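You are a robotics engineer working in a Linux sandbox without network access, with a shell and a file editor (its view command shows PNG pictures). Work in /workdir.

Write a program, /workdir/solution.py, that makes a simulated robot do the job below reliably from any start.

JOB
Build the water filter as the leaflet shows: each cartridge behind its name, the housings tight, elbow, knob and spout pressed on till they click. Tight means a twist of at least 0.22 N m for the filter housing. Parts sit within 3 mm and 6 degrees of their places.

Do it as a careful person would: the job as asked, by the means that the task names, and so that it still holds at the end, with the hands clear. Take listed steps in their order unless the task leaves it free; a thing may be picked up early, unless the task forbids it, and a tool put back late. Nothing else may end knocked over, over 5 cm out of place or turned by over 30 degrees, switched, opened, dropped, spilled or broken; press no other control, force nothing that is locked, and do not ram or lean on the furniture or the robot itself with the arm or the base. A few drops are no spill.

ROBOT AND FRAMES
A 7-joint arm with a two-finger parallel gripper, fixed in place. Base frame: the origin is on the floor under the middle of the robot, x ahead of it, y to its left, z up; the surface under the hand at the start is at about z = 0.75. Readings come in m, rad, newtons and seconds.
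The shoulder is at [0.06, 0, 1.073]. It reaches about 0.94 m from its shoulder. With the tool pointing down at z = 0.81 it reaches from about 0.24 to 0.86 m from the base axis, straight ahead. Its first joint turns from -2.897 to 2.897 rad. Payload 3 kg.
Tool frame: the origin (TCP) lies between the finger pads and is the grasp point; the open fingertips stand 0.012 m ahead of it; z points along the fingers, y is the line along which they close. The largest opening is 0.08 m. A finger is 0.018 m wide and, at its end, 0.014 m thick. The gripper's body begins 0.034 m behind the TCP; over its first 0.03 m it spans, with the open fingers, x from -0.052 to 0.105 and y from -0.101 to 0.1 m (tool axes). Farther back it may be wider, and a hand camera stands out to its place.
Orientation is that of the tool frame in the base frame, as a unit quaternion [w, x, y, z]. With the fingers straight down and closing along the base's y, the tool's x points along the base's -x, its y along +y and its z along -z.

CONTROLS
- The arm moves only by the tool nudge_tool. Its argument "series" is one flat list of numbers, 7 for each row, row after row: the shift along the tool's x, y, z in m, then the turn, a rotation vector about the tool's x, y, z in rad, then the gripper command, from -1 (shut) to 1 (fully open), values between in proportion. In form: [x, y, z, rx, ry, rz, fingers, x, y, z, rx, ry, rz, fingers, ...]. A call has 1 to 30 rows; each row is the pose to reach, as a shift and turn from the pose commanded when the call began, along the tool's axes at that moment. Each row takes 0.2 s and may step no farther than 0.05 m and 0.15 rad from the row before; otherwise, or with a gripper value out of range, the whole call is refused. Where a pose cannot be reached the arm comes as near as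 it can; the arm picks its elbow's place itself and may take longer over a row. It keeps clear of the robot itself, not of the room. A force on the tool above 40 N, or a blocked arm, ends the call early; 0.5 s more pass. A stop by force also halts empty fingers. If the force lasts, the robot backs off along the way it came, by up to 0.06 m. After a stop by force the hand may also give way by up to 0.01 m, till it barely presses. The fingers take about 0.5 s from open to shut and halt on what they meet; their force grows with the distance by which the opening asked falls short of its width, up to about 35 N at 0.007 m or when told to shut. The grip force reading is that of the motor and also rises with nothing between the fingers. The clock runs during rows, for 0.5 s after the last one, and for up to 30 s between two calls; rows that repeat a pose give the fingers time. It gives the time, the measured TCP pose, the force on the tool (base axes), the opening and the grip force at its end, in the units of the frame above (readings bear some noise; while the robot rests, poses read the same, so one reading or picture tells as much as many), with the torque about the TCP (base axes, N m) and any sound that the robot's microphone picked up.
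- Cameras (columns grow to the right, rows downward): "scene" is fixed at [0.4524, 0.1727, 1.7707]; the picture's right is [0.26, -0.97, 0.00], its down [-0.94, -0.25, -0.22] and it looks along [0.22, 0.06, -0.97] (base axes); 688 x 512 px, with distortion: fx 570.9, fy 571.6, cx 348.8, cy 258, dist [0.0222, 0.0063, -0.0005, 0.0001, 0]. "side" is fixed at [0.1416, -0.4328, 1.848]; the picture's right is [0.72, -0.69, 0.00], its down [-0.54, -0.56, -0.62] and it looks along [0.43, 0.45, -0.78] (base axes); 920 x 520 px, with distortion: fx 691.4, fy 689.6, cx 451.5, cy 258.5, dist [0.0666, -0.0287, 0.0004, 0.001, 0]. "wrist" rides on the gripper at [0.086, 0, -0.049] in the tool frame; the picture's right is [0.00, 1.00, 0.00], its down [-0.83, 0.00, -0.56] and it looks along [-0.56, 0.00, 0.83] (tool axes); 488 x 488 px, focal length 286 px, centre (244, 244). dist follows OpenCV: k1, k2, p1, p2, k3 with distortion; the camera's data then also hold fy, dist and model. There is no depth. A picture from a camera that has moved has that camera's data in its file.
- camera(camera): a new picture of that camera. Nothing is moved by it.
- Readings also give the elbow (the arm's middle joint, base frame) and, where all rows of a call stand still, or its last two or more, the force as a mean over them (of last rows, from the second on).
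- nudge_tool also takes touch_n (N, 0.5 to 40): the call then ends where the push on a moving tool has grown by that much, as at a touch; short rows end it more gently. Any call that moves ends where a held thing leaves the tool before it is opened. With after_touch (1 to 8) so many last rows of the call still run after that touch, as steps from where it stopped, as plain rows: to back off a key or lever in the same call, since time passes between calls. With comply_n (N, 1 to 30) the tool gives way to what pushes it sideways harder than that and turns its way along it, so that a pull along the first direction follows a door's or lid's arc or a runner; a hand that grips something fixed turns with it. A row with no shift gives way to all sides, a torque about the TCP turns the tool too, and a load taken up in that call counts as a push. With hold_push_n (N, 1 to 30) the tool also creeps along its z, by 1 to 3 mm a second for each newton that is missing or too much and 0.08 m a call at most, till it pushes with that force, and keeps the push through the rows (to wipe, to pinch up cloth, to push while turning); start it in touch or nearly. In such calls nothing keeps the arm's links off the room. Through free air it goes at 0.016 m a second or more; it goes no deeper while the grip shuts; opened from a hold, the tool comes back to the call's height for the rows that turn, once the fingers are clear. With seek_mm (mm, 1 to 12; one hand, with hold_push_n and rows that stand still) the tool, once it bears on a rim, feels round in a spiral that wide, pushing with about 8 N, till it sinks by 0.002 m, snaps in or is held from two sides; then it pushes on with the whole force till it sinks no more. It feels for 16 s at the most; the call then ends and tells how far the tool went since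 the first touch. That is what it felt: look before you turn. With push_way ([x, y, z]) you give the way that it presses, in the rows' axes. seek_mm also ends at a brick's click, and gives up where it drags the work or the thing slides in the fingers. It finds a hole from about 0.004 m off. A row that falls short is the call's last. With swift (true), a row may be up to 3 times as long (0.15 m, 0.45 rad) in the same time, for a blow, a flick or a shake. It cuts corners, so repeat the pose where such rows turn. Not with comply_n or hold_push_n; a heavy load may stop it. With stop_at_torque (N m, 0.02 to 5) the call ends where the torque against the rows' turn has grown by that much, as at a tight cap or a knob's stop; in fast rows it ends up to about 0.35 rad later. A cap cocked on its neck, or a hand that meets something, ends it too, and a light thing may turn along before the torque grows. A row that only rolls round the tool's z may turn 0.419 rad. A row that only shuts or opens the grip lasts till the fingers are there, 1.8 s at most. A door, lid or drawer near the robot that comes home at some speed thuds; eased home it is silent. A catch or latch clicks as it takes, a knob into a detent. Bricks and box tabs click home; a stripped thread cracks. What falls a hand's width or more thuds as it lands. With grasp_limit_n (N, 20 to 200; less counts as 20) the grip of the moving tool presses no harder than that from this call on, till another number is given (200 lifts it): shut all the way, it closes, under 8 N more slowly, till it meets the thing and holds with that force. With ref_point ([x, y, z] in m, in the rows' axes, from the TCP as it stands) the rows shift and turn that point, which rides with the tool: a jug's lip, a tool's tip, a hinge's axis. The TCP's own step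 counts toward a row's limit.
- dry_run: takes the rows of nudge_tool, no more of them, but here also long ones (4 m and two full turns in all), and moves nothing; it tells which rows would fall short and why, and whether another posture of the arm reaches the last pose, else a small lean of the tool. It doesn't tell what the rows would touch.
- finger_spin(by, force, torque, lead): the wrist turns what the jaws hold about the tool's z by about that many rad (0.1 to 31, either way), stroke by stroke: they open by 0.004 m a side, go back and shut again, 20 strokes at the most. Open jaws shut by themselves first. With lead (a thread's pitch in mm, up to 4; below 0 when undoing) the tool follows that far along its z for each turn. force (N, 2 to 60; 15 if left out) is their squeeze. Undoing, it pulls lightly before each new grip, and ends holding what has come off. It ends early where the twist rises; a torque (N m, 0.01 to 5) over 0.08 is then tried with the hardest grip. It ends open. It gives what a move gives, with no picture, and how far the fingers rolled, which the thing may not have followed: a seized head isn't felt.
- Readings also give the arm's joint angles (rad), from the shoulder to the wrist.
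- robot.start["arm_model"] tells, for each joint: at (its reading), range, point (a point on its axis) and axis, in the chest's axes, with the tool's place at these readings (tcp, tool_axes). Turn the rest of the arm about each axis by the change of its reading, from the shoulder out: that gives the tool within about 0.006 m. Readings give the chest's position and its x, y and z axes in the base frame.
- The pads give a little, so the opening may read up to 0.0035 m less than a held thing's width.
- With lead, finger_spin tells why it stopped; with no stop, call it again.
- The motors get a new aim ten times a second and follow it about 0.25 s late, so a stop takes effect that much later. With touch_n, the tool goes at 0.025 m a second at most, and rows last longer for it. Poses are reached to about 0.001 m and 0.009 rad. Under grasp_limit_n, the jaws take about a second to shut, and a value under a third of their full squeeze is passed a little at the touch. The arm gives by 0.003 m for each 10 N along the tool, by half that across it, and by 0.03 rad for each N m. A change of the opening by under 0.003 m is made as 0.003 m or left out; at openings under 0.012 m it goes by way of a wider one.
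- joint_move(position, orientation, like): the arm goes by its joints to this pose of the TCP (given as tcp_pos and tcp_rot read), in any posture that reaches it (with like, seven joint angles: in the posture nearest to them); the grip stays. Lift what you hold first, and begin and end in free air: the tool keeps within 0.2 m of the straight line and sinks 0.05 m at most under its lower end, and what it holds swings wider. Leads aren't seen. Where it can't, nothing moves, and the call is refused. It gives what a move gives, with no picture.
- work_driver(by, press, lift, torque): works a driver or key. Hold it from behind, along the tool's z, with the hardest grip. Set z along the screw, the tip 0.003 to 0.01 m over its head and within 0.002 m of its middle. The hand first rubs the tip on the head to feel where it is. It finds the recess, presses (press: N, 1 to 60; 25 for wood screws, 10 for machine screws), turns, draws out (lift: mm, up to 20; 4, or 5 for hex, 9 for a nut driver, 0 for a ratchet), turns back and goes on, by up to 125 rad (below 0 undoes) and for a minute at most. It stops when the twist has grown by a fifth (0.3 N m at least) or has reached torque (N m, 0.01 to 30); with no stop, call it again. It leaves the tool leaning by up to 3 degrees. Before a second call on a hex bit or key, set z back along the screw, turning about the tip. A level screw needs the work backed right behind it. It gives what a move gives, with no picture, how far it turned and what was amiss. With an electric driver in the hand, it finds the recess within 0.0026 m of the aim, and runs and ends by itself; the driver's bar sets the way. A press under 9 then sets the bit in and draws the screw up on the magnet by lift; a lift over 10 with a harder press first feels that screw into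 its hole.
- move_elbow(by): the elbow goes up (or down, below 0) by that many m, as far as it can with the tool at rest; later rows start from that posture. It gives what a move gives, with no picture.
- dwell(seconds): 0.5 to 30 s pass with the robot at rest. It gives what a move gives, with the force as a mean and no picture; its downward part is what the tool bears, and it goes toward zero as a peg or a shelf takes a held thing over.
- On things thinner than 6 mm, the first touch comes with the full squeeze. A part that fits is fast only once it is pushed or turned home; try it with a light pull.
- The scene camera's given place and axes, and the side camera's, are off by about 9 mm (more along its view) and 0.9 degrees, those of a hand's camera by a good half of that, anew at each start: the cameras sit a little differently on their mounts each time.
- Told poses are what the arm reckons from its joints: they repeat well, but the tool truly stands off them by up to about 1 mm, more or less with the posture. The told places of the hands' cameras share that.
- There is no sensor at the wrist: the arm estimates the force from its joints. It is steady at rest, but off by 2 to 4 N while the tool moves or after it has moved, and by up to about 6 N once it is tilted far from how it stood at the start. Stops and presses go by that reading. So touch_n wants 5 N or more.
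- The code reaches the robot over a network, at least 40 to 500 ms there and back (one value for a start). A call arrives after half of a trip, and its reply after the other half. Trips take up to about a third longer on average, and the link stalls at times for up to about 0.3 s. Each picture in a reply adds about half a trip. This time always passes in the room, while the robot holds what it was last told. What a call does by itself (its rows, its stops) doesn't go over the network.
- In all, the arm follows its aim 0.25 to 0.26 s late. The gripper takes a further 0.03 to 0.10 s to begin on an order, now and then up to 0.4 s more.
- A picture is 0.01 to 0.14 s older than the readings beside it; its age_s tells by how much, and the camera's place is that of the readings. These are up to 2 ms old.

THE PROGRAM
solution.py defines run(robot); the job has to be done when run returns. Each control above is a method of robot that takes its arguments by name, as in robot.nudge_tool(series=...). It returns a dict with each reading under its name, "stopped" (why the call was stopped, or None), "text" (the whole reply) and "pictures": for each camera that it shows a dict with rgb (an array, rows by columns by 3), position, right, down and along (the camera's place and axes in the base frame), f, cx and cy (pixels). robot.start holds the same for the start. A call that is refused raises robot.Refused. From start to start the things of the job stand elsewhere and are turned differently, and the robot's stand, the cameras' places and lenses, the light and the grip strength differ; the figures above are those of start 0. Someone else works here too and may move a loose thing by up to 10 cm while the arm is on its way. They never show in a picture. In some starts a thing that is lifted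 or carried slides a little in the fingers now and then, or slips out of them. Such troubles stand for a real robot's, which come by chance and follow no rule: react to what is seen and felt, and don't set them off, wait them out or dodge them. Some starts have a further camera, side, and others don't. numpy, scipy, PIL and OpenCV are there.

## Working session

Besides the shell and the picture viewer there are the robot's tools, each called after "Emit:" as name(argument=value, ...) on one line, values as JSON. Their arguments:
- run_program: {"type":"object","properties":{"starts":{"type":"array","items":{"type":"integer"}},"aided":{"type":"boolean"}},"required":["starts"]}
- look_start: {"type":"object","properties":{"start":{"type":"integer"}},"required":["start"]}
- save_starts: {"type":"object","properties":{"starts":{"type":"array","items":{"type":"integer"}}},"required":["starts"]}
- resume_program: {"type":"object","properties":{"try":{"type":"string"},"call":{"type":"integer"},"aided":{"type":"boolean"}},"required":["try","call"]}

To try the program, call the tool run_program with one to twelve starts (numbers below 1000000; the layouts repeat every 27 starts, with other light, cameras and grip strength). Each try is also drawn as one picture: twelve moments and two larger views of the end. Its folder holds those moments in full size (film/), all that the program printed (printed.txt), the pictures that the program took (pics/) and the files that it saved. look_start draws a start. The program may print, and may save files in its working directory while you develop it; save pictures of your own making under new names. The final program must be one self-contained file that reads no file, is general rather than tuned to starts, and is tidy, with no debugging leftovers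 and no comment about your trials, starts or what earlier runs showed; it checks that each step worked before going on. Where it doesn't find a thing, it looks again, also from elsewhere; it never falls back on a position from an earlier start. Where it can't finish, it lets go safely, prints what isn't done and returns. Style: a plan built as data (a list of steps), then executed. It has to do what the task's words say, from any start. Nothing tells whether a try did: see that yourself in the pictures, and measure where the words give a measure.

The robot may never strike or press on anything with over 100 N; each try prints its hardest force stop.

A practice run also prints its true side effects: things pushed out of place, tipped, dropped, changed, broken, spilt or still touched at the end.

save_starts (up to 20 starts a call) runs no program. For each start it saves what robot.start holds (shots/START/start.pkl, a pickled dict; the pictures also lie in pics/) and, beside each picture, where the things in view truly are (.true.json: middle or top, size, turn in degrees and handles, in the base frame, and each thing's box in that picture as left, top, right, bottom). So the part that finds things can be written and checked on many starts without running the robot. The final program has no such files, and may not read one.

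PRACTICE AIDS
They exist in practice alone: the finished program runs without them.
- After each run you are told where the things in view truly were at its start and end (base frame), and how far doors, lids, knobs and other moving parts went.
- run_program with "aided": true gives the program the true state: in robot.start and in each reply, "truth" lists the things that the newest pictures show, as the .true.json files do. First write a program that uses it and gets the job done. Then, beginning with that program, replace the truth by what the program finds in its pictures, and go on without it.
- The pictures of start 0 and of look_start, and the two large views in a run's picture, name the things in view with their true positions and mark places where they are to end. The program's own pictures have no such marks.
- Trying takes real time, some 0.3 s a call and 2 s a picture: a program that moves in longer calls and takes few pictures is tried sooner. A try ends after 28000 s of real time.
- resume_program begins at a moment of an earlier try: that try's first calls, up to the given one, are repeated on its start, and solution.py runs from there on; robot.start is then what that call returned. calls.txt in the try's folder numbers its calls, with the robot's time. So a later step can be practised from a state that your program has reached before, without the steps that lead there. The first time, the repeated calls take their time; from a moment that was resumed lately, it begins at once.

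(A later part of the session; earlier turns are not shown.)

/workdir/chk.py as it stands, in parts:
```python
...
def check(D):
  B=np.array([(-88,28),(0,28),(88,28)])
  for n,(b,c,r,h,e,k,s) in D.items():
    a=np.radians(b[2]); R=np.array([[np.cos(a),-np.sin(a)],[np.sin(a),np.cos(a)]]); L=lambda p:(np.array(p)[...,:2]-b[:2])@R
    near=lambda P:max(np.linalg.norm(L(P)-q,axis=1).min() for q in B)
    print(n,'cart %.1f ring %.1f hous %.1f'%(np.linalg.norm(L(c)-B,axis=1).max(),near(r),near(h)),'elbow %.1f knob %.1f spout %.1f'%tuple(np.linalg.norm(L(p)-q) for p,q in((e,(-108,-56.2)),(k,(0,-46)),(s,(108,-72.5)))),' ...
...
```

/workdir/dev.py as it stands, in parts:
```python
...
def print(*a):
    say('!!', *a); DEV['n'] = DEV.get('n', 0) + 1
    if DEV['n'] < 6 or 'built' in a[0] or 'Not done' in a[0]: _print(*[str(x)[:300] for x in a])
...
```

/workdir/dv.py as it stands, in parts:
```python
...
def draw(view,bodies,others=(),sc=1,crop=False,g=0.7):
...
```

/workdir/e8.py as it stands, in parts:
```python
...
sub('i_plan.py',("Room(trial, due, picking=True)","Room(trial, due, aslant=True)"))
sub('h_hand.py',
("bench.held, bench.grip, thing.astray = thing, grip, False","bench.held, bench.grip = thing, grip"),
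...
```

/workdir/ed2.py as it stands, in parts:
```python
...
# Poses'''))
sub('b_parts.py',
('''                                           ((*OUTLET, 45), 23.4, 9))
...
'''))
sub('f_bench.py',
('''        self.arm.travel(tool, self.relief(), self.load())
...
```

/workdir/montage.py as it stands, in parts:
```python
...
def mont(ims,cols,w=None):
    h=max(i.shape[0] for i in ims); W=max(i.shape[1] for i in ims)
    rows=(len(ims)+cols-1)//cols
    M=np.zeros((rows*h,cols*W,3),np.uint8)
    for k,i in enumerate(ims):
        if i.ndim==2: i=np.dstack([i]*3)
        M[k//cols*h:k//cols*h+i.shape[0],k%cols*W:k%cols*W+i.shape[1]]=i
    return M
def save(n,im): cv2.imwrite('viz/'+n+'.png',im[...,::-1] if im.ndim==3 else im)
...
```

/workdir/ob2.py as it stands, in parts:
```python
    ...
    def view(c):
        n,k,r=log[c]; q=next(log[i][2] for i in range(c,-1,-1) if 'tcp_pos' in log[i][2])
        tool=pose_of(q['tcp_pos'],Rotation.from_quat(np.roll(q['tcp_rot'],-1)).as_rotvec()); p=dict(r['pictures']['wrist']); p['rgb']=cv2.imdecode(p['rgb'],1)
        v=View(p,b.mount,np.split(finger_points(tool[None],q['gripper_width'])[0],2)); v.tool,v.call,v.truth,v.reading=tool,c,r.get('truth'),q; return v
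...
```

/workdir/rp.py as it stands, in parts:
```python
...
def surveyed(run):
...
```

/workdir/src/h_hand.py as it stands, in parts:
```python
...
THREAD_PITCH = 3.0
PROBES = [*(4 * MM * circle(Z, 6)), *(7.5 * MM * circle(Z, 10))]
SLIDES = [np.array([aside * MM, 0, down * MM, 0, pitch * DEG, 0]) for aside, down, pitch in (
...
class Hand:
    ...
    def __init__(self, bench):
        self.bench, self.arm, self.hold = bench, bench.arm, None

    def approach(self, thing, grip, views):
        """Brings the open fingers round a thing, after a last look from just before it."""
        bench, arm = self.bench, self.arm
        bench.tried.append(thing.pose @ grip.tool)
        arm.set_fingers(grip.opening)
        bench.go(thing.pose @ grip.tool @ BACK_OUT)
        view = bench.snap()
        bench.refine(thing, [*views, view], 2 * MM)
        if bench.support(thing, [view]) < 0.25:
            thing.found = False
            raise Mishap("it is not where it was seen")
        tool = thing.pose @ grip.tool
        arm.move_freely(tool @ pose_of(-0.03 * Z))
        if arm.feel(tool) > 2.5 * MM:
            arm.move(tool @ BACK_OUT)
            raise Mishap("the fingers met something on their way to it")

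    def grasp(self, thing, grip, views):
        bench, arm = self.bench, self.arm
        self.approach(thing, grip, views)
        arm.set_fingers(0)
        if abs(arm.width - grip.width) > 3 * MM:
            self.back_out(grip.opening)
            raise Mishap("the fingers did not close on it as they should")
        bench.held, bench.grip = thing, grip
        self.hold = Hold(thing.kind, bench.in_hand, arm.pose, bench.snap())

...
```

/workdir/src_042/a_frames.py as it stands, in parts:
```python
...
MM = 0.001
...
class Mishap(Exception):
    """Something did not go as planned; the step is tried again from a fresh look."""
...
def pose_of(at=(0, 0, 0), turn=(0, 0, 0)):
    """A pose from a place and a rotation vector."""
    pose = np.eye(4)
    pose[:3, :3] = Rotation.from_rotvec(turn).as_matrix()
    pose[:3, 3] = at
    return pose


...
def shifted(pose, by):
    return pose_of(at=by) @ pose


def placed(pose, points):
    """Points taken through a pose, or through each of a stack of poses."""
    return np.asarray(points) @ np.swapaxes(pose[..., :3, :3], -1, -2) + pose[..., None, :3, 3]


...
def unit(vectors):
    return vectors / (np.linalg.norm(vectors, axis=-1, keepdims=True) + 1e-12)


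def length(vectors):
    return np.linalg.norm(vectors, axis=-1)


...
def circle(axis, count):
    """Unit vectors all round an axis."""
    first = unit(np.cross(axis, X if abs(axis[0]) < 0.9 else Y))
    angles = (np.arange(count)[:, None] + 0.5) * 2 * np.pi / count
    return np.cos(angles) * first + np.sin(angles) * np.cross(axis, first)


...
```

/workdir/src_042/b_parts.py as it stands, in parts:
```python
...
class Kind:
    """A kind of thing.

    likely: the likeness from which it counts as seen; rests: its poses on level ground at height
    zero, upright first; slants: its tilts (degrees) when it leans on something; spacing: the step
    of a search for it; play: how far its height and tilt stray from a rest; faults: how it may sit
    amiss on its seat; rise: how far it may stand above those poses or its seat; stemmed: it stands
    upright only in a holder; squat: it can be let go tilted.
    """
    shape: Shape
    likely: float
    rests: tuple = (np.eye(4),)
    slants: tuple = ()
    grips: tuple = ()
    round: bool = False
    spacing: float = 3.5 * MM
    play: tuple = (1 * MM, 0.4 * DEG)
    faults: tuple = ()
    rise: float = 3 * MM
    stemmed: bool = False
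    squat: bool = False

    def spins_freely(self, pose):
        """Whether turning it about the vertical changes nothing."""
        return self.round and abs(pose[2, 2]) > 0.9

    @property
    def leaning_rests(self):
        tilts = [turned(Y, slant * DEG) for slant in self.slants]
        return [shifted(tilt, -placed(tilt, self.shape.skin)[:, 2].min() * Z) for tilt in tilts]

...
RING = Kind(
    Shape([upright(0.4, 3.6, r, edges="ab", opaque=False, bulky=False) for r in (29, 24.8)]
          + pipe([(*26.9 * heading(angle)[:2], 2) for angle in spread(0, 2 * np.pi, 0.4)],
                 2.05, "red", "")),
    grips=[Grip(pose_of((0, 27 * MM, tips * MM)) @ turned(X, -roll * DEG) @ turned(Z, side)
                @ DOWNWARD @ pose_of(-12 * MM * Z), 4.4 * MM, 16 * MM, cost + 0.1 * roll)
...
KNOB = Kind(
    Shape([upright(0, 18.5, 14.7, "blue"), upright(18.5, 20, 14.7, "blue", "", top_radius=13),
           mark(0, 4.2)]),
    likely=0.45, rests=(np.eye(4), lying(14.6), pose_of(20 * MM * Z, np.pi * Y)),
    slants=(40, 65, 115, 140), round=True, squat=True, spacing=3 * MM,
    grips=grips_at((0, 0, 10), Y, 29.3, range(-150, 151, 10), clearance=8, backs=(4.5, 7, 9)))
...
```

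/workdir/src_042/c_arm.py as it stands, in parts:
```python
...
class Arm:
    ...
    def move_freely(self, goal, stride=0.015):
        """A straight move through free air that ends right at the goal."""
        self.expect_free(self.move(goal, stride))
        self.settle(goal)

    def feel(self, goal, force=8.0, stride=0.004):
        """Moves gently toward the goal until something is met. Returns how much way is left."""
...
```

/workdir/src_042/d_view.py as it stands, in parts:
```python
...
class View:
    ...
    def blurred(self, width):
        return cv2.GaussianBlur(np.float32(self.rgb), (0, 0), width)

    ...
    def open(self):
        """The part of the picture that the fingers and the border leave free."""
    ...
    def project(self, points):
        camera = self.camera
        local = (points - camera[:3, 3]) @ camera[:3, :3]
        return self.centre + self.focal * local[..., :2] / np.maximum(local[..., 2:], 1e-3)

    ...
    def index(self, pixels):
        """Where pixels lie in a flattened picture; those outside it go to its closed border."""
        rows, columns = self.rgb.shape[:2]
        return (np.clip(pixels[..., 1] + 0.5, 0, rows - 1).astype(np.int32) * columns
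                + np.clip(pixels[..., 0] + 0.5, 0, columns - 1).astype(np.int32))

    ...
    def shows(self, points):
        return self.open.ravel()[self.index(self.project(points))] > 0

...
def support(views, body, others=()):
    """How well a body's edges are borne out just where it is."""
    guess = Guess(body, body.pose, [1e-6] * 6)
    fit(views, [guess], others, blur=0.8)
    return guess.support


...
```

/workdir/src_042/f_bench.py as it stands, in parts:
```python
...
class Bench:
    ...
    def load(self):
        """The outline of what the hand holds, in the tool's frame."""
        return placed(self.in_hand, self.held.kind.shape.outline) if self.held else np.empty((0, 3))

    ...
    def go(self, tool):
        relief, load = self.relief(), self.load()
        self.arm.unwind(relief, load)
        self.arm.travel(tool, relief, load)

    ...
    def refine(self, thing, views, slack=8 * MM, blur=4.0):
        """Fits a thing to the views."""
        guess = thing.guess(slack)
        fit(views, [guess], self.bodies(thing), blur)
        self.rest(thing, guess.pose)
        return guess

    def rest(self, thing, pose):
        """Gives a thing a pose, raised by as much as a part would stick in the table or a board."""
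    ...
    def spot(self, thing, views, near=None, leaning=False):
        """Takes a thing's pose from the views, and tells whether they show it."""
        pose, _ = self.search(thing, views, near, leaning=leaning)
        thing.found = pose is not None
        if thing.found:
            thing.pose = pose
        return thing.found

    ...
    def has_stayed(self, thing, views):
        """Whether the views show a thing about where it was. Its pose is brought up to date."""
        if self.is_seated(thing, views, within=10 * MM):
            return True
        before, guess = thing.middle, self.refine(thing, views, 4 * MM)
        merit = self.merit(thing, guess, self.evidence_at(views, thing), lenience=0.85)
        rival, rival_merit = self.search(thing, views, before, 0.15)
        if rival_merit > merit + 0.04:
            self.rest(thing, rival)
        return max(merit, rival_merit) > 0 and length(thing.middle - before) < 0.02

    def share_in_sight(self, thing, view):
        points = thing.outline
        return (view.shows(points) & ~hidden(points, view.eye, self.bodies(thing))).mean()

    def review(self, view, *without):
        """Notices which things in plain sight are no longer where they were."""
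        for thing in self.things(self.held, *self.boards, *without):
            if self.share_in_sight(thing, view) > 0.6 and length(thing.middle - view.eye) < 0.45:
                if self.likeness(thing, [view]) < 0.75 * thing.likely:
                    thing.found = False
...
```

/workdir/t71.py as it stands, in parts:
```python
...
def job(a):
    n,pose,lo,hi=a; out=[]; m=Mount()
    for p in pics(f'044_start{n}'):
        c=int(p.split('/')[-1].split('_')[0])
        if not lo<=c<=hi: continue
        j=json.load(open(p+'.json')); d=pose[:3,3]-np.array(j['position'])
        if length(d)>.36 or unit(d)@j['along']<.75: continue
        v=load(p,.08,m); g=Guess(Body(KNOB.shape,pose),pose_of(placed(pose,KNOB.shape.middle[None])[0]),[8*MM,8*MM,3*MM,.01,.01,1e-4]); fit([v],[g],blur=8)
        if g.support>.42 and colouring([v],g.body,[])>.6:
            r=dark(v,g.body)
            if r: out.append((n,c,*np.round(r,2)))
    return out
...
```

```bash
cd /workdir && export OMP_NUM_THREADS=1; cp -r src src_044; cat > ed3.py <<'E'
def sub(f,a,b):
    s=open('src/'+f).read(); assert s.count(a)==1,(f,a,s.count(a)); open('src/'+f,'w').write(s.replace(a,b))
sub('b_parts.py',"""    upright only in a holder; squat: it can be let go tilted.
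""","""    upright only in a holder; squat: it can be let go tilted; bored: only a bore in its foot tells
    its two ends apart.
""")
sub('b_parts.py',"""    squat: bool = False
""","""    squat: bool = False
    bored: bool = False
""")
sub('b_parts.py',"slants=(40, 65, 115, 140), round=True, squat=True, spacing=3 * MM,","slants=(40, 65, 115, 140), round=True, squat=True, bored=True, spacing=3 * MM,")
open('src/d_view.py','a').write('''

def bore_vote(view, body):
    """1 if the view shows a dark bore in the body's foot or none in its top, -1 if it shows the
    opposite, and 0 if it cannot tell."""
    shape, pose = body
    facing = unit(view.eye - placed(pose, shape.middle[None])[0]) @ pose[:3, 2]
    end = 2 * shape.middle * Z * (facing > 0)
    inner, outer = (placed(pose, end + radius * MM * circle(Z, 12)) for radius in (2.5, 9))
    if abs(facing) < 0.45 or not view.shows(inner).all():
        return 0
    level = np.log(view.blurred(0.6).sum(2) + 15).ravel()
    middle, rim = (level[view.index(view.project(points))] for points in (inner, outer))
    darkness = np.percentile(rim, 30) - np.percentile(middle, 15)
    return np.sign(facing) * (int(darkness < 0.12) - int(darkness > 0.3))
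''')
sub('f_bench.py','''        before, guess = thing.middle, self.refine(thing, views, 4 * MM)
''','''        before, axis, guess = thing.middle, thing.pose[:3, 2], self.refine(thing, views, 4 * MM)
''')
sub('f_bench.py','''            self.rest(thing, rival)
        return max(merit, rival_merit) > 0 and length(thing.middle - before) < 0.02
''','''            self.rest(thing, rival)
        self.reverse_if_needed(thing, views, axis)
        return max(merit, rival_merit) > 0 and length(thing.middle - before) < 0.02

    def reverse_if_needed(self, thing, views, former_axis):
        """Swaps the ends of a bored part if the views, or else its former axis, call for it."""
        needed = thing.kind.bored and (sum(bore_vote(view, thing.body) for view in views)
                                       + 0.5 * former_axis @ thing.pose[:3, 2] < 0)
        if needed:
            thing.pose = thing.pose @ pose_of(2 * thing.kind.shape.middle * Z, np.pi * Y)
        return needed
''')
sub('h_hand.py','''PROBES = [''','''RING_DEPTHS = np.array([0, 1.2, 2.2]) * MM
PROBES = [''')
sub('h_hand.py','''        self.bench, self.arm, self.hold = bench, bench.arm, None

    def approach(self, thing, grip, views):
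        """Brings the open fingers round a thing, after a last look from just before it."""
''','''        self.bench, self.arm, self.hold, self.missed_rings = bench, bench.arm, None, 0

    def approach(self, thing, grip, views):
        """Brings the open fingers round a thing, after a last look from just before it.

        A ring is thin enough to be missed in height, so each miss changes how deep they go."""
''')
sub('h_hand.py','''        tool = thing.pose @ grip.tool
        arm.move_freely(tool @ pose_of(-0.03 * Z))
        if arm.feel(tool) > 2.5 * MM:
''','''        if bench.reverse_if_needed(thing, [view], thing.pose[:3, 2]):
            raise Mishap("it lies the other way round")
        depth = RING_DEPTHS[self.missed_rings % len(RING_DEPTHS)] * (thing.kind is RING)
        tool = shifted(thing.pose @ grip.tool, -depth * Z)
        arm.move_freely(tool @ pose_of(-0.03 * Z))
        if arm.feel(tool) > 2.5 * MM + depth:
''')
sub('h_hand.py','''        if abs(arm.width - grip.width) > 3 * MM:
''','''        if abs(arm.width - grip.width) > 3 * MM:
            self.missed_rings += thing.kind is RING
''')
E
python ed3.py && cat src/*.py | awk 'length>100' ; cat > t72.py <<'E'
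from rp import *
import sys
if sys.argv[1]=='k':
    run='044_start149'; b=surveyed(run)
    V=lambda n,w=.045: load(f'runs/{run}/pics/{n}_wrist',w,b.mount)
    k=next(t for t in b.loose if t.kind is KNOB); b.loose=[k]; b.due=None
    v=V(552); print('start',b.has_stayed(k,[v]),k.pose[:3,2],bore_vote(v,k.body)); v2=V(556); b.refine(k,[v,v2],2*MM); print(b.reverse_if_needed(k,[v2],k.pose[:3,2]),k.pose[:3,2],bore_vote(v2,k.body))
    ims=[]
    for far,near in (([586],591),([612],617),([900,903,906,911],915),([936,938,941],None)):
        vs=[V(n) for n in far]; print(far,b.spot(k,vs[-2:],np.array([.49,0,.76])),k.middle); p0=k.pose
        for flip in (0,1):
            k.pose=p0@pose_of(20*MM*Z,np.pi*Y) if flip else p0; a=k.pose[:3,2].copy()
            st=b.has_stayed(k,vs[-1:]); out=[flip,st,a,k.pose[:3,2].copy(),[bore_vote(v,k.body) for v in vs]]
            if near:
                v=V(near); b.refine(k,[vs[-1],v],2*MM); out+=[round(b.support(k,[v]),2),b.reverse_if_needed(k,[v],k.pose[:3,2]),k.pose[:3,2].copy(),bore_vote(v,k.body)]
                b.has_stayed(k,vs[-1:]); out+=[k.pose[:3,2].copy()]
                ims.append(draw(v,[k.body],crop=250))
            print('  ',*out)
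    save('k',mont(ims,6))
else:
    run='044_start145'; b=surveyed(run)
    V=lambda n,w=.016: load(f'runs/{run}/pics/{n}_wrist',w,b.mount)
    R=[t for t in b.loose if t.kind is RING]; R.sort(key=lambda t:t.middle[0])
    for r,far,near in ((0,92,98),(0,108,111),(1,152,158),(1,168,172),(1,183,189)):
        t=R[r]; v=V(far); b.has_stayed(t,[v]); b.refine(t,[v,V(near)],2*MM); print(far,np.round(t.middle*1000,1),t.pose[:3,2])
E
python t72.py k > o1.txt 2>&1 & python t72.py r; wait; cat o1.txt
```

```text
start True [0.002 0.001 1.   ] 1.0
False [0.001 0.003 1.   ] 1.0
[586] True [0.511 0.012 0.764]
   0 True [-0.991 -0.136  0.003] [-0.991 -0.13   0.006] [0] 0.53 True [ 0.992  0.125 -0.01 ] 1.0 [ 0.995  0.099 -0.011]
   1 True [ 0.991  0.136 -0.003] [ 0.995  0.097 -0.005] [0] 0.39 False [ 0.993  0.114 -0.01 ] 1.0 [ 0.994  0.106 -0.011]
[612] True [0.51  0.015 0.764]
   0 True [0.002 1.    0.   ] [0. 1. 0.] [0] 0.62 False [ 0.004  1.    -0.001] 1.0 [ 0.001  1.    -0.001]
   1 True [-0.002 -1.    -0.   ] [-0.002 -1.    -0.   ] [0] 0.51 True [0.002 1.    0.001] 1.0 [0.002 1.    0.001]
[900, 903, 906, 911] True [0.486 0.021 0.76 ]
   0 True [-0.001  0.001  1.   ] [ 0.002 -0.001 -1.   ] [np.float64(1.0), np.float64(1.0), np.float64(1.0), np.float64(1.0)] 0.47 False [ 0.004 -0.001 -1.   ] 1.0 [ 0.001  0.    -1.   ]
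   1 True [ 0.001 -0.001 -1.   ] [ 0.001  0.    -1.   ] [np.float64(1.0), np.float64(1.0), np.float64(1.0), np.float64(1.0)] 0.47 False [ 0.004 -0.001 -1.   ] 1.0 [ 0.001  0.    -1.   ]
[936, 938, 941] True [0.495 0.031 0.76 ]
   0 True [-0.002 -0.     1.   ] [ 0.002  0.001 -1.   ] [np.float64(1.0), np.float64(1.0), np.float64(1.0)]
   1 True [ 0.002  0.    -1.   ] [ 0.     0.001 -1.   ] [np.float64(1.0), np.float64(1.0), np.float64(1.0)]
Traceback (most recent call last):
  File "/workdir/t72.py", line 25, in <module>
    t=R[r]; v=V(far); b.has_stayed(t,[v]); b.refine(t,[v,V(near)],2*MM); print(far,np.round(t.middle*1000,1),t.pose[:3,2])
              ~^^^^^
  File "/workdir/t72.py", line 22, in <lambda>
    V=lambda n,w=.016: load(f'runs/{run}/pics/{n}_wrist',w,b.mount)
                       ~~~~^^^^^^^^^^^^^^^^^^^^^^^^^^^^^^^^^^^^^^^^
  File "/workdir/rp.py", line 9, in load
    j=json.load(open(p+'.json')); j['rgb']=np.array(Image.open(p+'.png').convert('RGB'))
                ~~~~^^^^^^^^^^^
FileNotFoundError: [Errno 2] No such file or directory: 'runs/044_start145/pics/92_wrist.json'
```

View /workdir/viz/k.png

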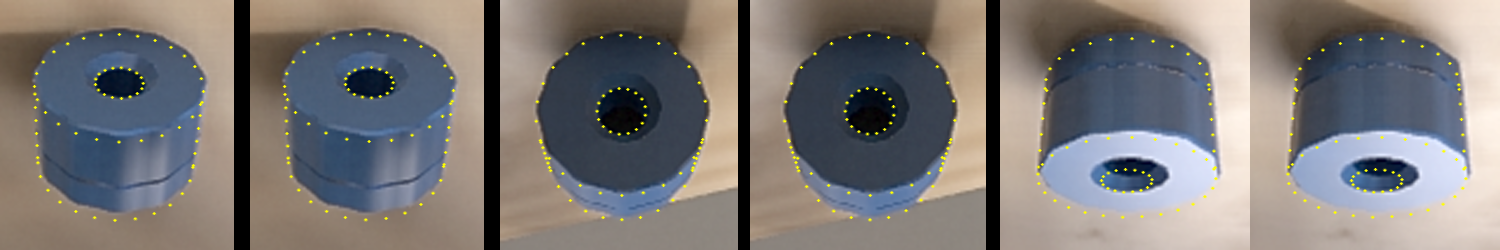

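```bash
cd /workdir && export OMP_NUM_THREADS=1; sed -i 's/pics\/{n}_wrist/pics\/{n:03d}_wrist/g' t72.py; sed -i 's/r=dark(v,g.body)/r=dark(v,g.body); r=r and (*r,bore_vote(v,g.body))/; s/^U=np.array(\(.*\)); print(.upright.,len(U)).*/U=np.array(\1); print(len(U),np.unique(U[:,-1],return_counts=True))/' t71.py; python t72.py r & python t71.py; wait; cat src/*.py > solution.py; python -c "import solution; print('ok')"; awk 'length>100' solution.py | wc -l; diff -r src_044 src
```

```text
92 [576.3 272.  771.2] [-0.001  0.026  1.   ]
108 [572.3 271.8 771.5] [0.014 0.03  0.999]
152 [674.2 271.8 771.4] [-0.002  0.031  1.   ]
168 [691.9 275.9 768.4] [0.144 0.139 0.98 ]
183 [690.2 277.1 767.4] [0.155 0.128 0.979]
bore up
[[ 149.    906.     -0.84    0.34    0.75    0.71    0.19    1.  ]
 [ 149.   1114.     -0.98    0.25    2.06    2.02    0.44    1.  ]]
166 (array([0., 1.]), array([  3, 163]))
ok
0
diff -r src_044/b_parts.py src/b_parts.py
137c137,138
<     upright only in a holder; squat: it can be let go tilted.
---
>     upright only in a holder; squat: it can be let go tilted; bored: only a bore in its foot tells
>     its two ends apart.
150a152
>     bored: bool = False
253c255
<     slants=(40, 65, 115, 140), round=True, squat=True, spacing=3 * MM,
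---
>     slants=(40, 65, 115, 140), round=True, squat=True, bored=True, spacing=3 * MM,
diff -r src_044/d_view.py src/d_view.py
320a321,335
> 
> 
> def bore_vote(view, body):
>     """1 if the view shows a dark bore in the body's foot or none in its top, -1 if it shows the
>     opposite, and 0 if it cannot tell."""
>     shape, pose = body
>     facing = unit(view.eye - placed(pose, shape.middle[None])[0]) @ pose[:3, 2]
>     end = 2 * shape.middle * Z * (facing > 0)
>     inner, outer = (placed(pose, end + radius * MM * circle(Z, 12)) for radius in (2.5, 9))
>     if abs(facing) < 0.45 or not view.shows(inner).all():
>         return 0
>     level = np.log(view.blurred(0.6).sum(2) + 15).ravel()
>     middle, rim = (level[view.index(view.project(points))] for points in (inner, outer))
>     darkness = np.percentile(rim, 30) - np.percentile(middle, 15)
>     return np.sign(facing) * (int(darkness < 0.12) - int(darkness > 0.3))
diff -r src_044/f_bench.py src/f_bench.py
335c335
<         before, guess = thing.middle, self.refine(thing, views, 4 * MM)
---
>         before, axis, guess = thing.middle, thing.pose[:3, 2], self.refine(thing, views, 4 * MM)
339a340
>         self.reverse_if_needed(thing, views, axis)
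340a342,349
> 
>     def reverse_if_needed(self, thing, views, former_axis):
>         """Swaps the ends of a bored part if the views, or else its former axis, call for it."""
>         needed = thing.kind.bored and (sum(bore_vote(view, thing.body) for view in views)
>                                        + 0.5 * former_axis @ thing.pose[:3, 2] < 0)
>         if needed:
>             thing.pose = thing.pose @ pose_of(2 * thing.kind.shape.middle * Z, np.pi * Y)
>         return needed
diff -r src_044/h_hand.py src/h_hand.py
8a9
> RING_DEPTHS = np.array([0, 1.2, 2.2]) * MM
68c69
<         self.bench, self.arm, self.hold = bench, bench.arm, None
---
>         self.bench, self.arm, self.hold, self.missed_rings = bench, bench.arm, None, 0
71c72,74
<         """Brings the open fingers round a thing, after a last look from just before it."""
---
>         """Brings the open fingers round a thing, after a last look from just before it.
> 
>         A ring is thin enough to be missed in height, so each miss changes how deep they go."""
81c84,87
<         tool = thing.pose @ grip.tool
---
>         if bench.reverse_if_needed(thing, [view], thing.pose[:3, 2]):
>             raise Mishap("it lies the other way round")
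>         depth = RING_DEPTHS[self.missed_rings % len(RING_DEPTHS)] * (thing.kind is RING)
>         tool = shifted(thing.pose @ grip.tool, -depth * Z)
83c89
<         if arm.feel(tool) > 2.5 * MM:
---
>         if arm.feel(tool) > 2.5 * MM + depth:
91a98
>             self.missed_rings += thing.kind is RING
```

Emit:
run_program(starts=[153,154,155,156,157,158,159])

```text
start 153: the program ran to its end; ended at 1258 s after 503 calls; force stops 0; side effects: none; picture: runs/046_start153/film.png
truly, at the start (base frame, m): filter base middle [0.683, -0.011, 0.779], turned -8.0 degrees; seal ring middle [0.602, 0.213, 0.768], turned 93.0 degrees; sediment cartridge middle [0.792, 0.324, 0.803], turned 93.0 degrees; seal ring middle [0.7, 0.219, 0.768], turned 93.0 degrees; carbon cartridge middle [0.596, 0.313, 0.803], turned 93.0 degrees; seal ring middle [0.798, 0.224, 0.768], turned 93.0 degrees; mineral cartridge middle [0.694, 0.318, 0.803], turned 93.0 degrees; filter housing middle [0.61, -0.224, 0.822], turned 90.0 degrees; filter housing middle [0.719, -0.226, 0.822], turned -56.0 degrees; filter housing middle [0.806, -0.225, 0.822], turned 90.0 degrees; inlet elbow middle [0.618, -0.33, 0.78], turned -116.0 degrees; valve knob middle [0.71, -0.334, 0.768], turned -2.0 degrees; filter spout middle [0.791, -0.331, 0.844], turned -90.0 degrees
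truly, at the end (base frame, m): filter base middle [0.682, -0.01, 0.779], turned -10.0 degrees; seal ring middle [0.601, 0.033, 0.78], turned 60.0 degrees; sediment cartridge middle [0.601, 0.032, 0.837], turned 113.0 degrees; seal ring middle [0.774, 0.002, 0.78], turned 99.0 degrees; carbon cartridge middle [0.687, 0.016, 0.837], turned -172.0 degrees; seal ring middle [0.687, 0.018, 0.78], turned 69.0 degrees; mineral cartridge middle [0.774, 0.001, 0.837], turned 144.0 degrees; filter housing middle [0.601, 0.033, 0.846], turned 157.0 degrees; filter housing middle [0.687, 0.017, 0.846], turned -82.0 degrees; filter housing middle [0.774, 0.001, 0.846], turned 79.0 degrees; inlet elbow middle [0.566, -0.046, 0.8], turned -10.0 degrees; valve knob middle [0.674, -0.056, 0.794], turned 48.0 degrees; filter spout middle [0.775, -0.101, 0.865], turned -12.0 degrees; filter leaflet middle [1.001, -0.02, 0.883], turned -91.0 degrees; housing board middle [0.707, -0.272, 0.762], turned -90.0 degrees; cartridge board middle [0.698, 0.267, 0.758], turned -87.0 degrees
The water filter is built.

start 154: the program ran to its end; ended at 1336 s after 507 calls; force stops 0; side effects: none; picture: runs/046_start154/film.png
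truly, at the start (base frame, m): filter base middle [0.499, 0.549, 0.779], turned -44.0 degrees; seal ring middle [0.234, 0.613, 0.768], turned 142.0 degrees; sediment cartridge middle [0.276, 0.829, 0.803], turned 142.0 degrees; seal ring middle [0.294, 0.69, 0.768], turned 142.0 degrees; carbon cartridge middle [0.155, 0.675, 0.803], turned 142.0 degrees; seal ring middle [0.355, 0.768, 0.768], turned 142.0 degrees; mineral cartridge middle [0.216, 0.752, 0.803], turned 142.0 degrees; filter housing middle [0.567, 0.283, 0.822], turned 132.0 degrees; filter housing middle [0.609, 0.357, 0.822], turned -34.0 degrees; filter housing middle [0.713, 0.414, 0.822], turned 132.0 degrees; inlet elbow middle [0.629, 0.196, 0.78], turned -48.0 degrees; valve knob middle [0.714, 0.268, 0.768], turned 8.0 degrees; filter spout middle [0.774, 0.326, 0.844], turned -48.0 degrees; housing board middle [0.672, 0.313, 0.762], turned -48.0 degrees; checked towel middle [0.816, 0.18, 0.773], its own corners [[0.815, 0.187, 0.751], [0.816, 0.28, 0.756], [0.788, 0.159, 0.78], [0.708, 0.103, 0.751]], 20% lying open
truly, at the end (base frame, m): filter base middle [0.499, 0.549, 0.779], turned -43.0 degrees; seal ring middle [0.453, 0.63, 0.78], turned 145.0 degrees; sediment cartridge middle [0.453, 0.63, 0.837], turned 69.0 degrees; seal ring middle [0.517, 0.569, 0.78], turned 101.0 degrees; carbon cartridge middle [0.518, 0.57, 0.837], turned -66.0 degrees; seal ring middle [0.582, 0.51, 0.78], turned 129.0 degrees; mineral cartridge middle [0.583, 0.51, 0.837], turned -170.0 degrees; filter housing middle [0.518, 0.57, 0.846], turned 119.0 degrees; filter housing middle [0.453, 0.63, 0.846], turned -31.0 degrees; filter housing middle [0.582, 0.51, 0.846], turned 121.0 degrees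; inlet elbow middle [0.381, 0.581, 0.8], turned -42.0 degrees; valve knob middle [0.467, 0.516, 0.794], turned 71.0 degrees; filter spout middle [0.529, 0.422, 0.865], turned -42.0 degrees; housing board middle [0.672, 0.313, 0.762], turned -48.0 degrees; cartridge board middle [0.257, 0.72, 0.758], turned -38.0 degrees; filter leaflet middle [0.637, 0.773, 0.883], turned -43.0 degrees
The water filter is built.

start 155: the program ran to its end; ended at 1550 s after 588 calls; force stops 0; side effects: none; picture: runs/046_start155/film.png
truly, at the start (base frame, m): filter base middle [0.688, 0.096, 0.779], turned -171.0 degrees; seal ring middle [0.566, 0.358, 0.768], turned 96.0 degrees; sediment cartridge middle [0.75, 0.478, 0.803], turned 96.0 degrees; seal ring middle [0.664, 0.368, 0.768], turned 96.0 degrees; carbon cartridge middle [0.576, 0.448, 0.803], turned 128.0 degrees; seal ring middle [0.761, 0.379, 0.768], turned 96.0 degrees; mineral cartridge middle [0.653, 0.468, 0.803], turned 96.0 degrees; filter housing middle [0.57, -0.075, 0.822], turned 89.0 degrees; filter housing middle [0.668, -0.076, 0.822], turned 89.0 degrees; filter housing middle [0.754, -0.074, 0.822], turned 156.0 degrees; inlet elbow middle [0.549, -0.259, 0.77], turned -92.0 degrees; valve knob middle [0.655, -0.182, 0.768], turned 89.0 degrees; filter spout middle [0.751, -0.184, 0.844], turned -91.0 degrees; cartridge board middle [0.659, 0.416, 0.758], turned -84.0 degrees; napkin middle [0.617, 0.614, 0.77], its own corners [[0.641, 0.593, 0.751], [0.505, 0.586, 0.77], [0.535, 0.632, 0.814], [0.758, 0.634, 0.756]], 21% lying open
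truly, at the end (base frame, m): filter base middle [0.687, 0.094, 0.779], turned -172.0 degrees; seal ring middle [0.778, 0.079, 0.78], turned -165.0 degrees; sediment cartridge middle [0.777, 0.08, 0.837], turned 104.0 degrees; seal ring middle [0.691, 0.066, 0.78], turned -103.0 degrees; carbon cartridge middle [0.69, 0.067, 0.837], turned 137.0 degrees; seal ring middle [0.603, 0.053, 0.78], turned -108.0 degrees; mineral cartridge middle [0.604, 0.054, 0.837], turned -46.0 degrees; filter housing middle [0.691, 0.066, 0.846], turned -23.0 degrees; filter housing middle [0.778, 0.079, 0.846], turned -123.0 degrees; filter housing middle [0.604, 0.053, 0.846], turned -103.0 degrees; inlet elbow middle [0.785, 0.165, 0.8], turned -170.0 degrees; valve knob middle [0.68, 0.139, 0.794], turned -37.0 degrees; filter spout middle [0.569, 0.15, 0.865], turned -172.0 degrees; cartridge board middle [0.659, 0.416, 0.758], turned -84.0 degrees; filter leaflet middle [0.945, 0.147, 0.883], turned -90.0 degrees
The water filter is built.

start 156: the program ran to its end; ended at 1541 s after 577 calls; force stops 0; side effects: none; picture: runs/046_start156/film.png
truly, at the start (base frame, m): filter base middle [0.637, 0.053, 0.779], turned -177.0 degrees; seal ring middle [0.57, 0.316, 0.768], turned 97.0 degrees; sediment cartridge middle [0.753, 0.439, 0.803], turned 97.0 degrees; seal ring middle [0.668, 0.328, 0.768], turned 97.0 degrees; carbon cartridge middle [0.558, 0.415, 0.803], turned 97.0 degrees; seal ring middle [0.765, 0.34, 0.768], turned 97.0 degrees; mineral cartridge middle [0.656, 0.427, 0.803], turned 97.0 degrees; filter housing middle [0.585, -0.123, 0.822], turned 86.0 degrees; filter housing middle [0.668, -0.125, 0.822], turned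 83.0 degrees; filter housing middle [0.765, -0.138, 0.822], turned 83.0 degrees; inlet elbow middle [0.545, -0.217, 0.78], turned -97.0 degrees; valve knob middle [0.643, -0.229, 0.768], turned 83.0 degrees; filter spout middle [0.738, -0.242, 0.844], turned -97.0 degrees; housing board middle [0.662, -0.173, 0.762], turned -97.0 degrees
truly, at the end (base frame, m): filter base middle [0.637, 0.052, 0.779], turned -178.0 degrees; seal ring middle [0.726, 0.027, 0.78], turned -32.0 degrees; sediment cartridge middle [0.726, 0.028, 0.837], turned -21.0 degrees; seal ring middle [0.637, 0.024, 0.78], turned 58.0 degrees; carbon cartridge middle [0.637, 0.024, 0.837], turned 84.0 degrees; seal ring middle [0.55, 0.021, 0.78], turned 9.0 degrees; mineral cartridge middle [0.55, 0.021, 0.837], turned 24.0 degrees; filter housing middle [0.638, 0.024, 0.846], turned -153.0 degrees; filter housing middle [0.726, 0.028, 0.846], turned -63.0 degrees; filter housing middle [0.55, 0.02, 0.846], turned 24.0 degrees; inlet elbow middle [0.742, 0.113, 0.8], turned -175.0 degrees; valve knob middle [0.635, 0.098, 0.794], turned -68.0 degrees; filter spout middle [0.526, 0.12, 0.865], turned -177.0 degrees; cartridge board middle [0.662, 0.375, 0.758], turned -83.0 degrees
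knob: it has slid in the fingers
The water filter is built.

start 157: the program ran to its end; ended at 1555 s after 609 calls; force stops 0; side effects: none; picture: runs/046_start157/film.png
truly, at the start (base frame, m): filter base middle [0.628, 0.048, 0.779], turned 10.0 degrees; seal ring middle [0.577, 0.274, 0.768], turned 90.0 degrees; sediment cartridge middle [0.773, 0.374, 0.803], turned 90.0 degrees; seal ring middle [0.675, 0.274, 0.768], turned 90.0 degrees; carbon cartridge middle [0.577, 0.374, 0.803], turned 90.0 degrees; seal ring middle [0.773, 0.274, 0.768], turned 90.0 degrees; mineral cartridge middle [0.675, 0.374, 0.803], turned 90.0 degrees; filter housing middle [0.588, -0.196, 0.822], turned -136.0 degrees; filter housing middle [0.694, -0.191, 0.822], turned -110.0 degrees; filter housing middle [0.773, -0.179, 0.822], turned 90.0 degrees; inlet elbow middle [0.565, -0.286, 0.78], turned -90.0 degrees; valve knob middle [0.663, -0.286, 0.768], turned 90.0 degrees; filter spout middle [0.757, -0.287, 0.768], turned -117.0 degrees; cartridge board middle [0.675, 0.322, 0.758], turned -90.0 degrees; housing board middle [0.675, -0.228, 0.762], turned -90.0 degrees
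truly, at the end (base frame, m): filter base middle [0.626, 0.048, 0.779], turned 11.0 degrees; seal ring middle [0.534, 0.059, 0.78], turned 116.0 degrees; sediment cartridge middle [0.535, 0.059, 0.837], turned 11.0 degrees; seal ring middle [0.621, 0.076, 0.78], turned 176.0 degrees; carbon cartridge middle [0.621, 0.075, 0.837], turned -139.0 degrees; seal ring middle [0.708, 0.092, 0.78], turned 132.0 degrees; mineral cartridge middle [0.707, 0.092, 0.837], turned -94.0 degrees; filter housing middle [0.534, 0.06, 0.846], turned 33.0 degrees; filter housing middle [0.621, 0.076, 0.846], turned 67.0 degrees; filter housing middle [0.707, 0.092, 0.846], turned 154.0 degrees; inlet elbow middle [0.53, -0.027, 0.8], turned 10.0 degrees; valve knob middle [0.634, 0.003, 0.794], turned -79.0 degrees; filter spout middle [0.745, -0.003, 0.865], turned 10.0 degrees; filter leaflet middle [0.948, 0.004, 0.883], turned -89.0 degrees; housing board middle [0.675, -0.228, 0.762], turned -90.0 degrees
carbon cartridge: it slid through the fingers as it was lifted
housing: it has slid in the fingers
spout: the part slipped from the fingers
The water filter is built.

start 158: the program ran to its end; ended at 1450 s after 504 calls; force stops 0; side effects: none; picture: runs/046_start158/film.png
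truly, at the start (base frame, m): filter base middle [0.679, 0.043, 0.779], turned 8.0 degrees; seal ring middle [0.577, 0.324, 0.768], turned 90.0 degrees; sediment cartridge middle [0.779, 0.435, 0.803], turned 38.0 degrees; seal ring middle [0.675, 0.324, 0.768], turned 90.0 degrees; carbon cartridge middle [0.561, 0.437, 0.803], turned -72.0 degrees; seal ring middle [0.773, 0.324, 0.768], turned 90.0 degrees; mineral cartridge middle [0.69, 0.436, 0.803], turned -130.0 degrees; filter housing middle [0.577, -0.13, 0.822], turned 90.0 degrees; filter housing middle [0.675, -0.13, 0.822], turned 90.0 degrees; filter housing middle [0.768, -0.119, 0.822], turned 168.0 degrees; inlet elbow middle [0.565, -0.236, 0.78], turned -90.0 degrees; valve knob middle [0.663, -0.236, 0.768], turned 90.0 degrees; filter spout middle [0.759, -0.237, 0.844], turned -90.0 degrees
truly, at the end (base frame, m): filter base middle [0.678, 0.044, 0.779], turned 8.0 degrees; seal ring middle [0.587, 0.059, 0.78], turned 115.0 degrees; sediment cartridge middle [0.587, 0.059, 0.837], turned 31.0 degrees; seal ring middle [0.674, 0.072, 0.78], turned -156.0 degrees; carbon cartridge middle [0.674, 0.071, 0.837], turned -4.0 degrees; seal ring middle [0.761, 0.084, 0.78], turned 101.0 degrees; mineral cartridge middle [0.76, 0.085, 0.837], turned 133.0 degrees; filter housing middle [0.674, 0.072, 0.846], turned 2.0 degrees; filter housing middle [0.587, 0.059, 0.846], turned 68.0 degrees; filter housing middle [0.761, 0.084, 0.846], turned 162.0 degrees; inlet elbow middle [0.579, -0.028, 0.8], turned 8.0 degrees; valve knob middle [0.685, -0.002, 0.794], turned 159.0 degrees; filter spout middle [0.796, -0.012, 0.865], turned 9.0 degrees; filter leaflet middle [0.945, 0.097, 0.883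], turned -90.0 degrees; housing board middle [0.675, -0.178, 0.762], turned -90.0 degrees
The water filter is built.

start 159: the program ran to its end; ended at 1432 s after 514 calls; force stops 0; side effects: none; picture: runs/046_start159/film.png
truly, at the start (base frame, m): filter base middle [0.669, 0.052, 0.779], turned -160.0 degrees; seal ring middle [0.556, 0.276, 0.768], turned 92.0 degrees; sediment cartridge middle [0.744, 0.374, 0.803], turned 60.0 degrees; seal ring middle [0.654, 0.279, 0.768], turned 92.0 degrees; carbon cartridge middle [0.553, 0.376, 0.803], turned 92.0 degrees; seal ring middle [0.752, 0.282, 0.768], turned 92.0 degrees; mineral cartridge middle [0.634, 0.378, 0.803], turned 42.0 degrees; filter housing middle [0.581, -0.171, 0.822], turned 79.0 degrees; filter housing middle [0.67, -0.162, 0.822], turned -86.0 degrees; filter housing middle [0.761, -0.193, 0.822], turned 85.0 degrees; inlet elbow middle [0.545, -0.281, 0.78], turned -95.0 degrees; valve knob middle [0.656, -0.309, 0.768], turned -85.0 degrees; filter spout middle [0.739, -0.298, 0.844], turned -95.0 degrees; housing board middle [0.659, -0.232, 0.762], turned -95.0 degrees
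truly, at the end (base frame, m): filter base middle [0.668, 0.051, 0.779], turned -159.0 degrees; seal ring middle [0.761, 0.056, 0.78], turned 171.0 degrees; sediment cartridge middle [0.76, 0.056, 0.837], turned -159.0 degrees; seal ring middle [0.679, 0.024, 0.78], turned 41.0 degrees; carbon cartridge middle [0.677, 0.025, 0.837], turned 172.0 degrees; seal ring middle [0.596, -0.007, 0.78], turned -39.0 degrees; mineral cartridge middle [0.596, -0.006, 0.837], turned -103.0 degrees; filter housing middle [0.76, 0.056, 0.846], turned 119.0 degrees; filter housing middle [0.678, 0.024, 0.846], turned -49.0 degrees; filter housing middle [0.596, -0.007, 0.846], turned -13.0 degrees; inlet elbow middle [0.749, 0.142, 0.8], turned -158.0 degrees; valve knob middle [0.652, 0.093, 0.794], turned -169.0 degrees; filter spout middle [0.541, 0.08, 0.865], turned -159.0 degrees; cartridge board middle [0.653, 0.327, 0.758], turned -88.0 degrees
The water filter is built.
```

```bash
cd /workdir && cat > chk2.py <<'E'
from chk import check
check({144:((716,147,-107),[(767,223),(743,139),(718,55)],[(767,223),(743,139),(718,55)],[(717,55),(768,224),(743,139)],(692,267,-107),(672,161),(615,65,-107)),
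145:((612,-15,175),[(698,-50),(610,-42),(523,-35)],[(698,-50),(610,-42),(523,-35)],[(698,-50),(610,-43),(522,-36)],(725,32,175),(616,31),(511,66,175)),
146:((608,-23,-163),[(700,-24),(617,-50),(532,-76)],[(700,-24),(616,-50),(532,-76)],[(616,-50),(700,-24),(532,-75)],(695,62,-165),(595,21),(483,15,-162)),
147:((611,38,92),[(587,-51),(584,37),(580,124)],[(580,124),(586,-50),(583,37)],[(583,37),(587,-51),(580,125)],(671,-68,92),(657,40),(680,150,94)),
148:((650,89,177),[(736,57),(649,61),(561,66)],[(736,56),(648,60),(561,65)],[(737,56),(649,61),(561,65)],(761,139,177),(653,135),(546,167,177)),
150:((625,126,-171),[(716,113),(630,99),(542,84)],[(717,113),(630,99),(543,84)],[(716,112),(630,98),(543,84)],(723,199,-170),(618,171),(507,180,-172)),
151:((673,142,1),[(586,169),(674,171),(761,171)],[(586,170),(673,171),(761,171)],[(673,170),(585,169),(761,172)],(566,85,2),(674,96),(782,71,1)),
152:((647,-1,-133),[(727,44),(667,-20),(607,-85)],[(667,-21),(726,44),(607,-84)],[(667,-20),(727,44),(607,-85)],(679,116,-134),(613,30),(520,-31,-133)),
153:((682,-10,-10),[(601,32),(687,16),(774,1)],[(601,33),(774,2),(687,18)],[(601,33),(687,17),(774,1)],(566,-46,-10),(674,-56),(775,-101,-12)),
154:((499,549,-43),[(453,630),(518,570),(583,510)],[(453,630),(517,569),(582,510)],[(518,570),(453,630),(582,510)],(381,581,-42),(467,516),(529,422,-42)),
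155:((687,94,-172),[(777,80),(690,67),(604,54)],[(778,79),(691,66),(603,53)],[(691,66),(778,79),(604,53)],(785,165,-170),(680,139),(569,150,-172)),
156:((637,52,-178),[(726,28),(637,24),(550,21)],[(726,27),(637,24),(550,21)],[(638,24),(726,28),(550,20)],(742,113,-175),(635,98),(526,120,-177)),
157:((626,48,11),[(535,59),(621,75),(707,92)],[(534,59),(621,76),(708,92)],[(534,60),(621,76),(707,92)],(530,-27,10),(634,3),(745,-3,10)),
158:((678,44,8),[(587,59),(674,71),(760,85)],[(587,59),(674,72),(761,84)],[(674,72),(587,59),(761,84)],(579,-28,8),(685,-2),(796,-12,9)),
159:((668,51,-159),[(760,56),(677,25),(596,-6)],[(761,56),(679,24),(596,-7)],[(760,56),(678,24),(596,-7)],(749,142,-158),(652,93),(541,80,-159))})
E
python chk2.py; cmp solution.py runs/046_start159/solution.py && echo "solution.py is the version that was run"; grep -n -i "open(\|pickle\|truth\|debug\|imwrite" solution.py
```

```text
144 cart 1.5 ring 1.5 hous 1.1 elbow 1.9 knob 0.6 spout 0.1 turn 0 0
145 cart 1.1 ring 1.1 hous 1.0 elbow 0.7 knob 0.2 spout 0.7 turn 0 0
146 cart 0.8 ring 0.5 hous 0.5 elbow 0.4 knob 0.4 spout 0.6 turn -2 1
147 cart 1.0 ring 1.0 hous 0.9 elbow 0.1 knob 0.4 spout 1.6 turn 0 2
148 cart 0.7 ring 1.2 hous 0.7 elbow 0.5 knob 0.6 spout 0.1 turn 0 0
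150 cart 0.9 ring 1.1 hous 0.8 elbow 0.6 knob 0.5 spout 0.7 turn 1 -1
151 cart 1.8 ring 2.1 hous 0.7 elbow 1.1 knob 0.2 spout 0.5 turn 1 0
152 cart 0.7 ring 1.5 hous 0.7 elbow 0.6 knob 0.5 spout 0.6 turn -1 0
153 cart 1.6 ring 0.8 hous 1.4 elbow 0.6 knob 0.7 spout 1.1 turn 0 -2
154 cart 0.9 ring 1.2 hous 0.9 elbow 0.9 knob 0.9 spout 0.6 turn 1 1
155 cart 1.8 ring 1.3 hous 1.1 elbow 1.2 knob 0.8 spout 1.2 turn 2 0
156 cart 1.0 ring 1.0 hous 0.9 elbow 1.4 knob 0.4 spout 0.9 turn 3 1
157 cart 0.8 ring 1.0 hous 1.3 elbow 1.0 knob 0.8 spout 1.0 turn -1 -1
158 cart 1.6 ring 0.5 hous 0.5 elbow 1.3 knob 0.7 spout 1.2 turn 0 1
159 cart 1.0 ring 1.3 hous 0.9 elbow 0.4 knob 1.1 spout 0.2 turn 1 0
solution.py is the version that was run
786:    def open(self):
2359:    def reopen(self):
2379:            self.reopen()
```

View /workdir/runs/046_start157/film.png

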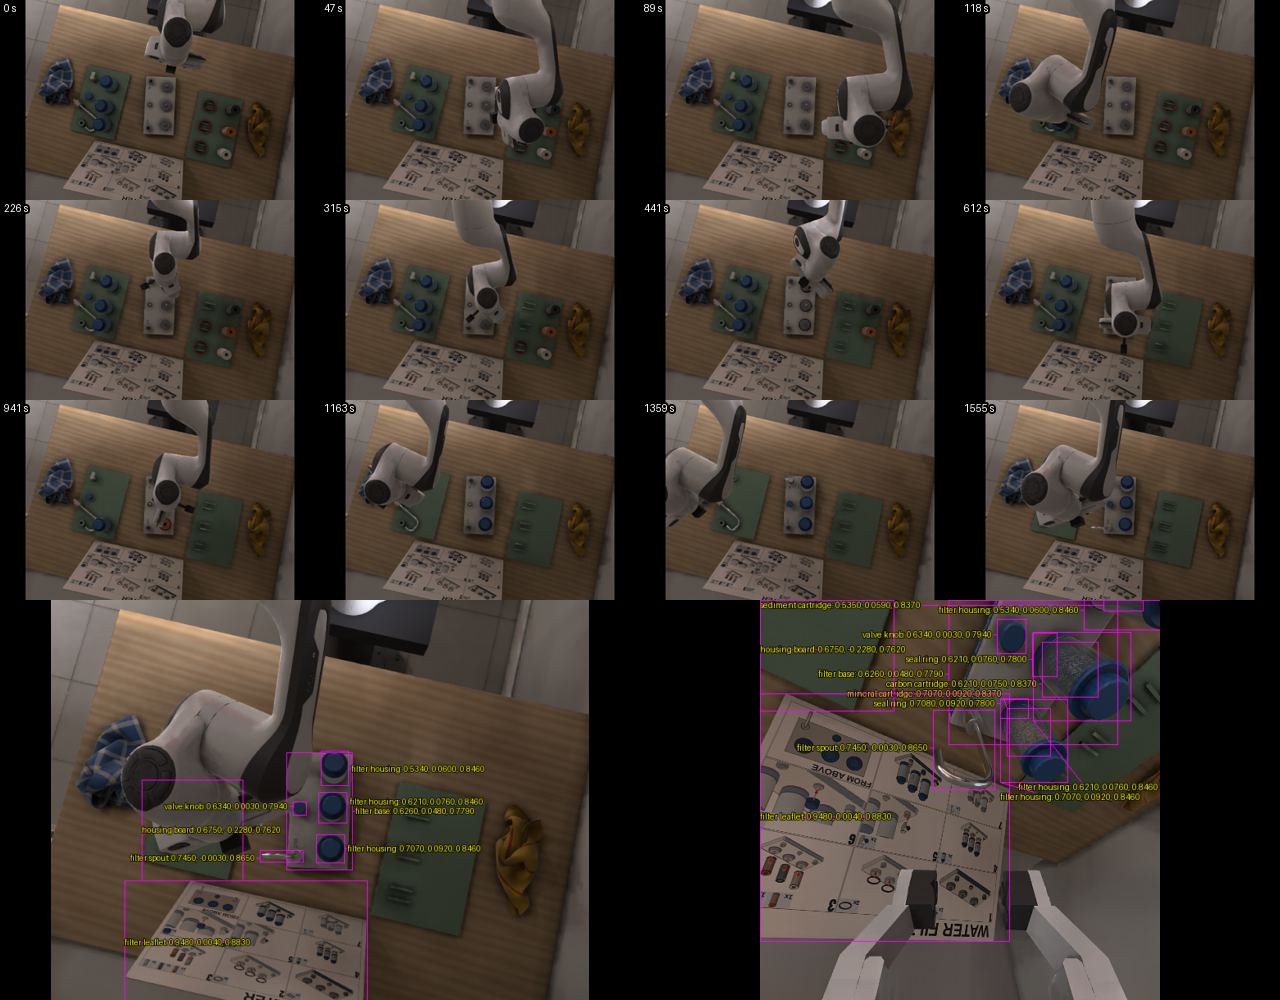

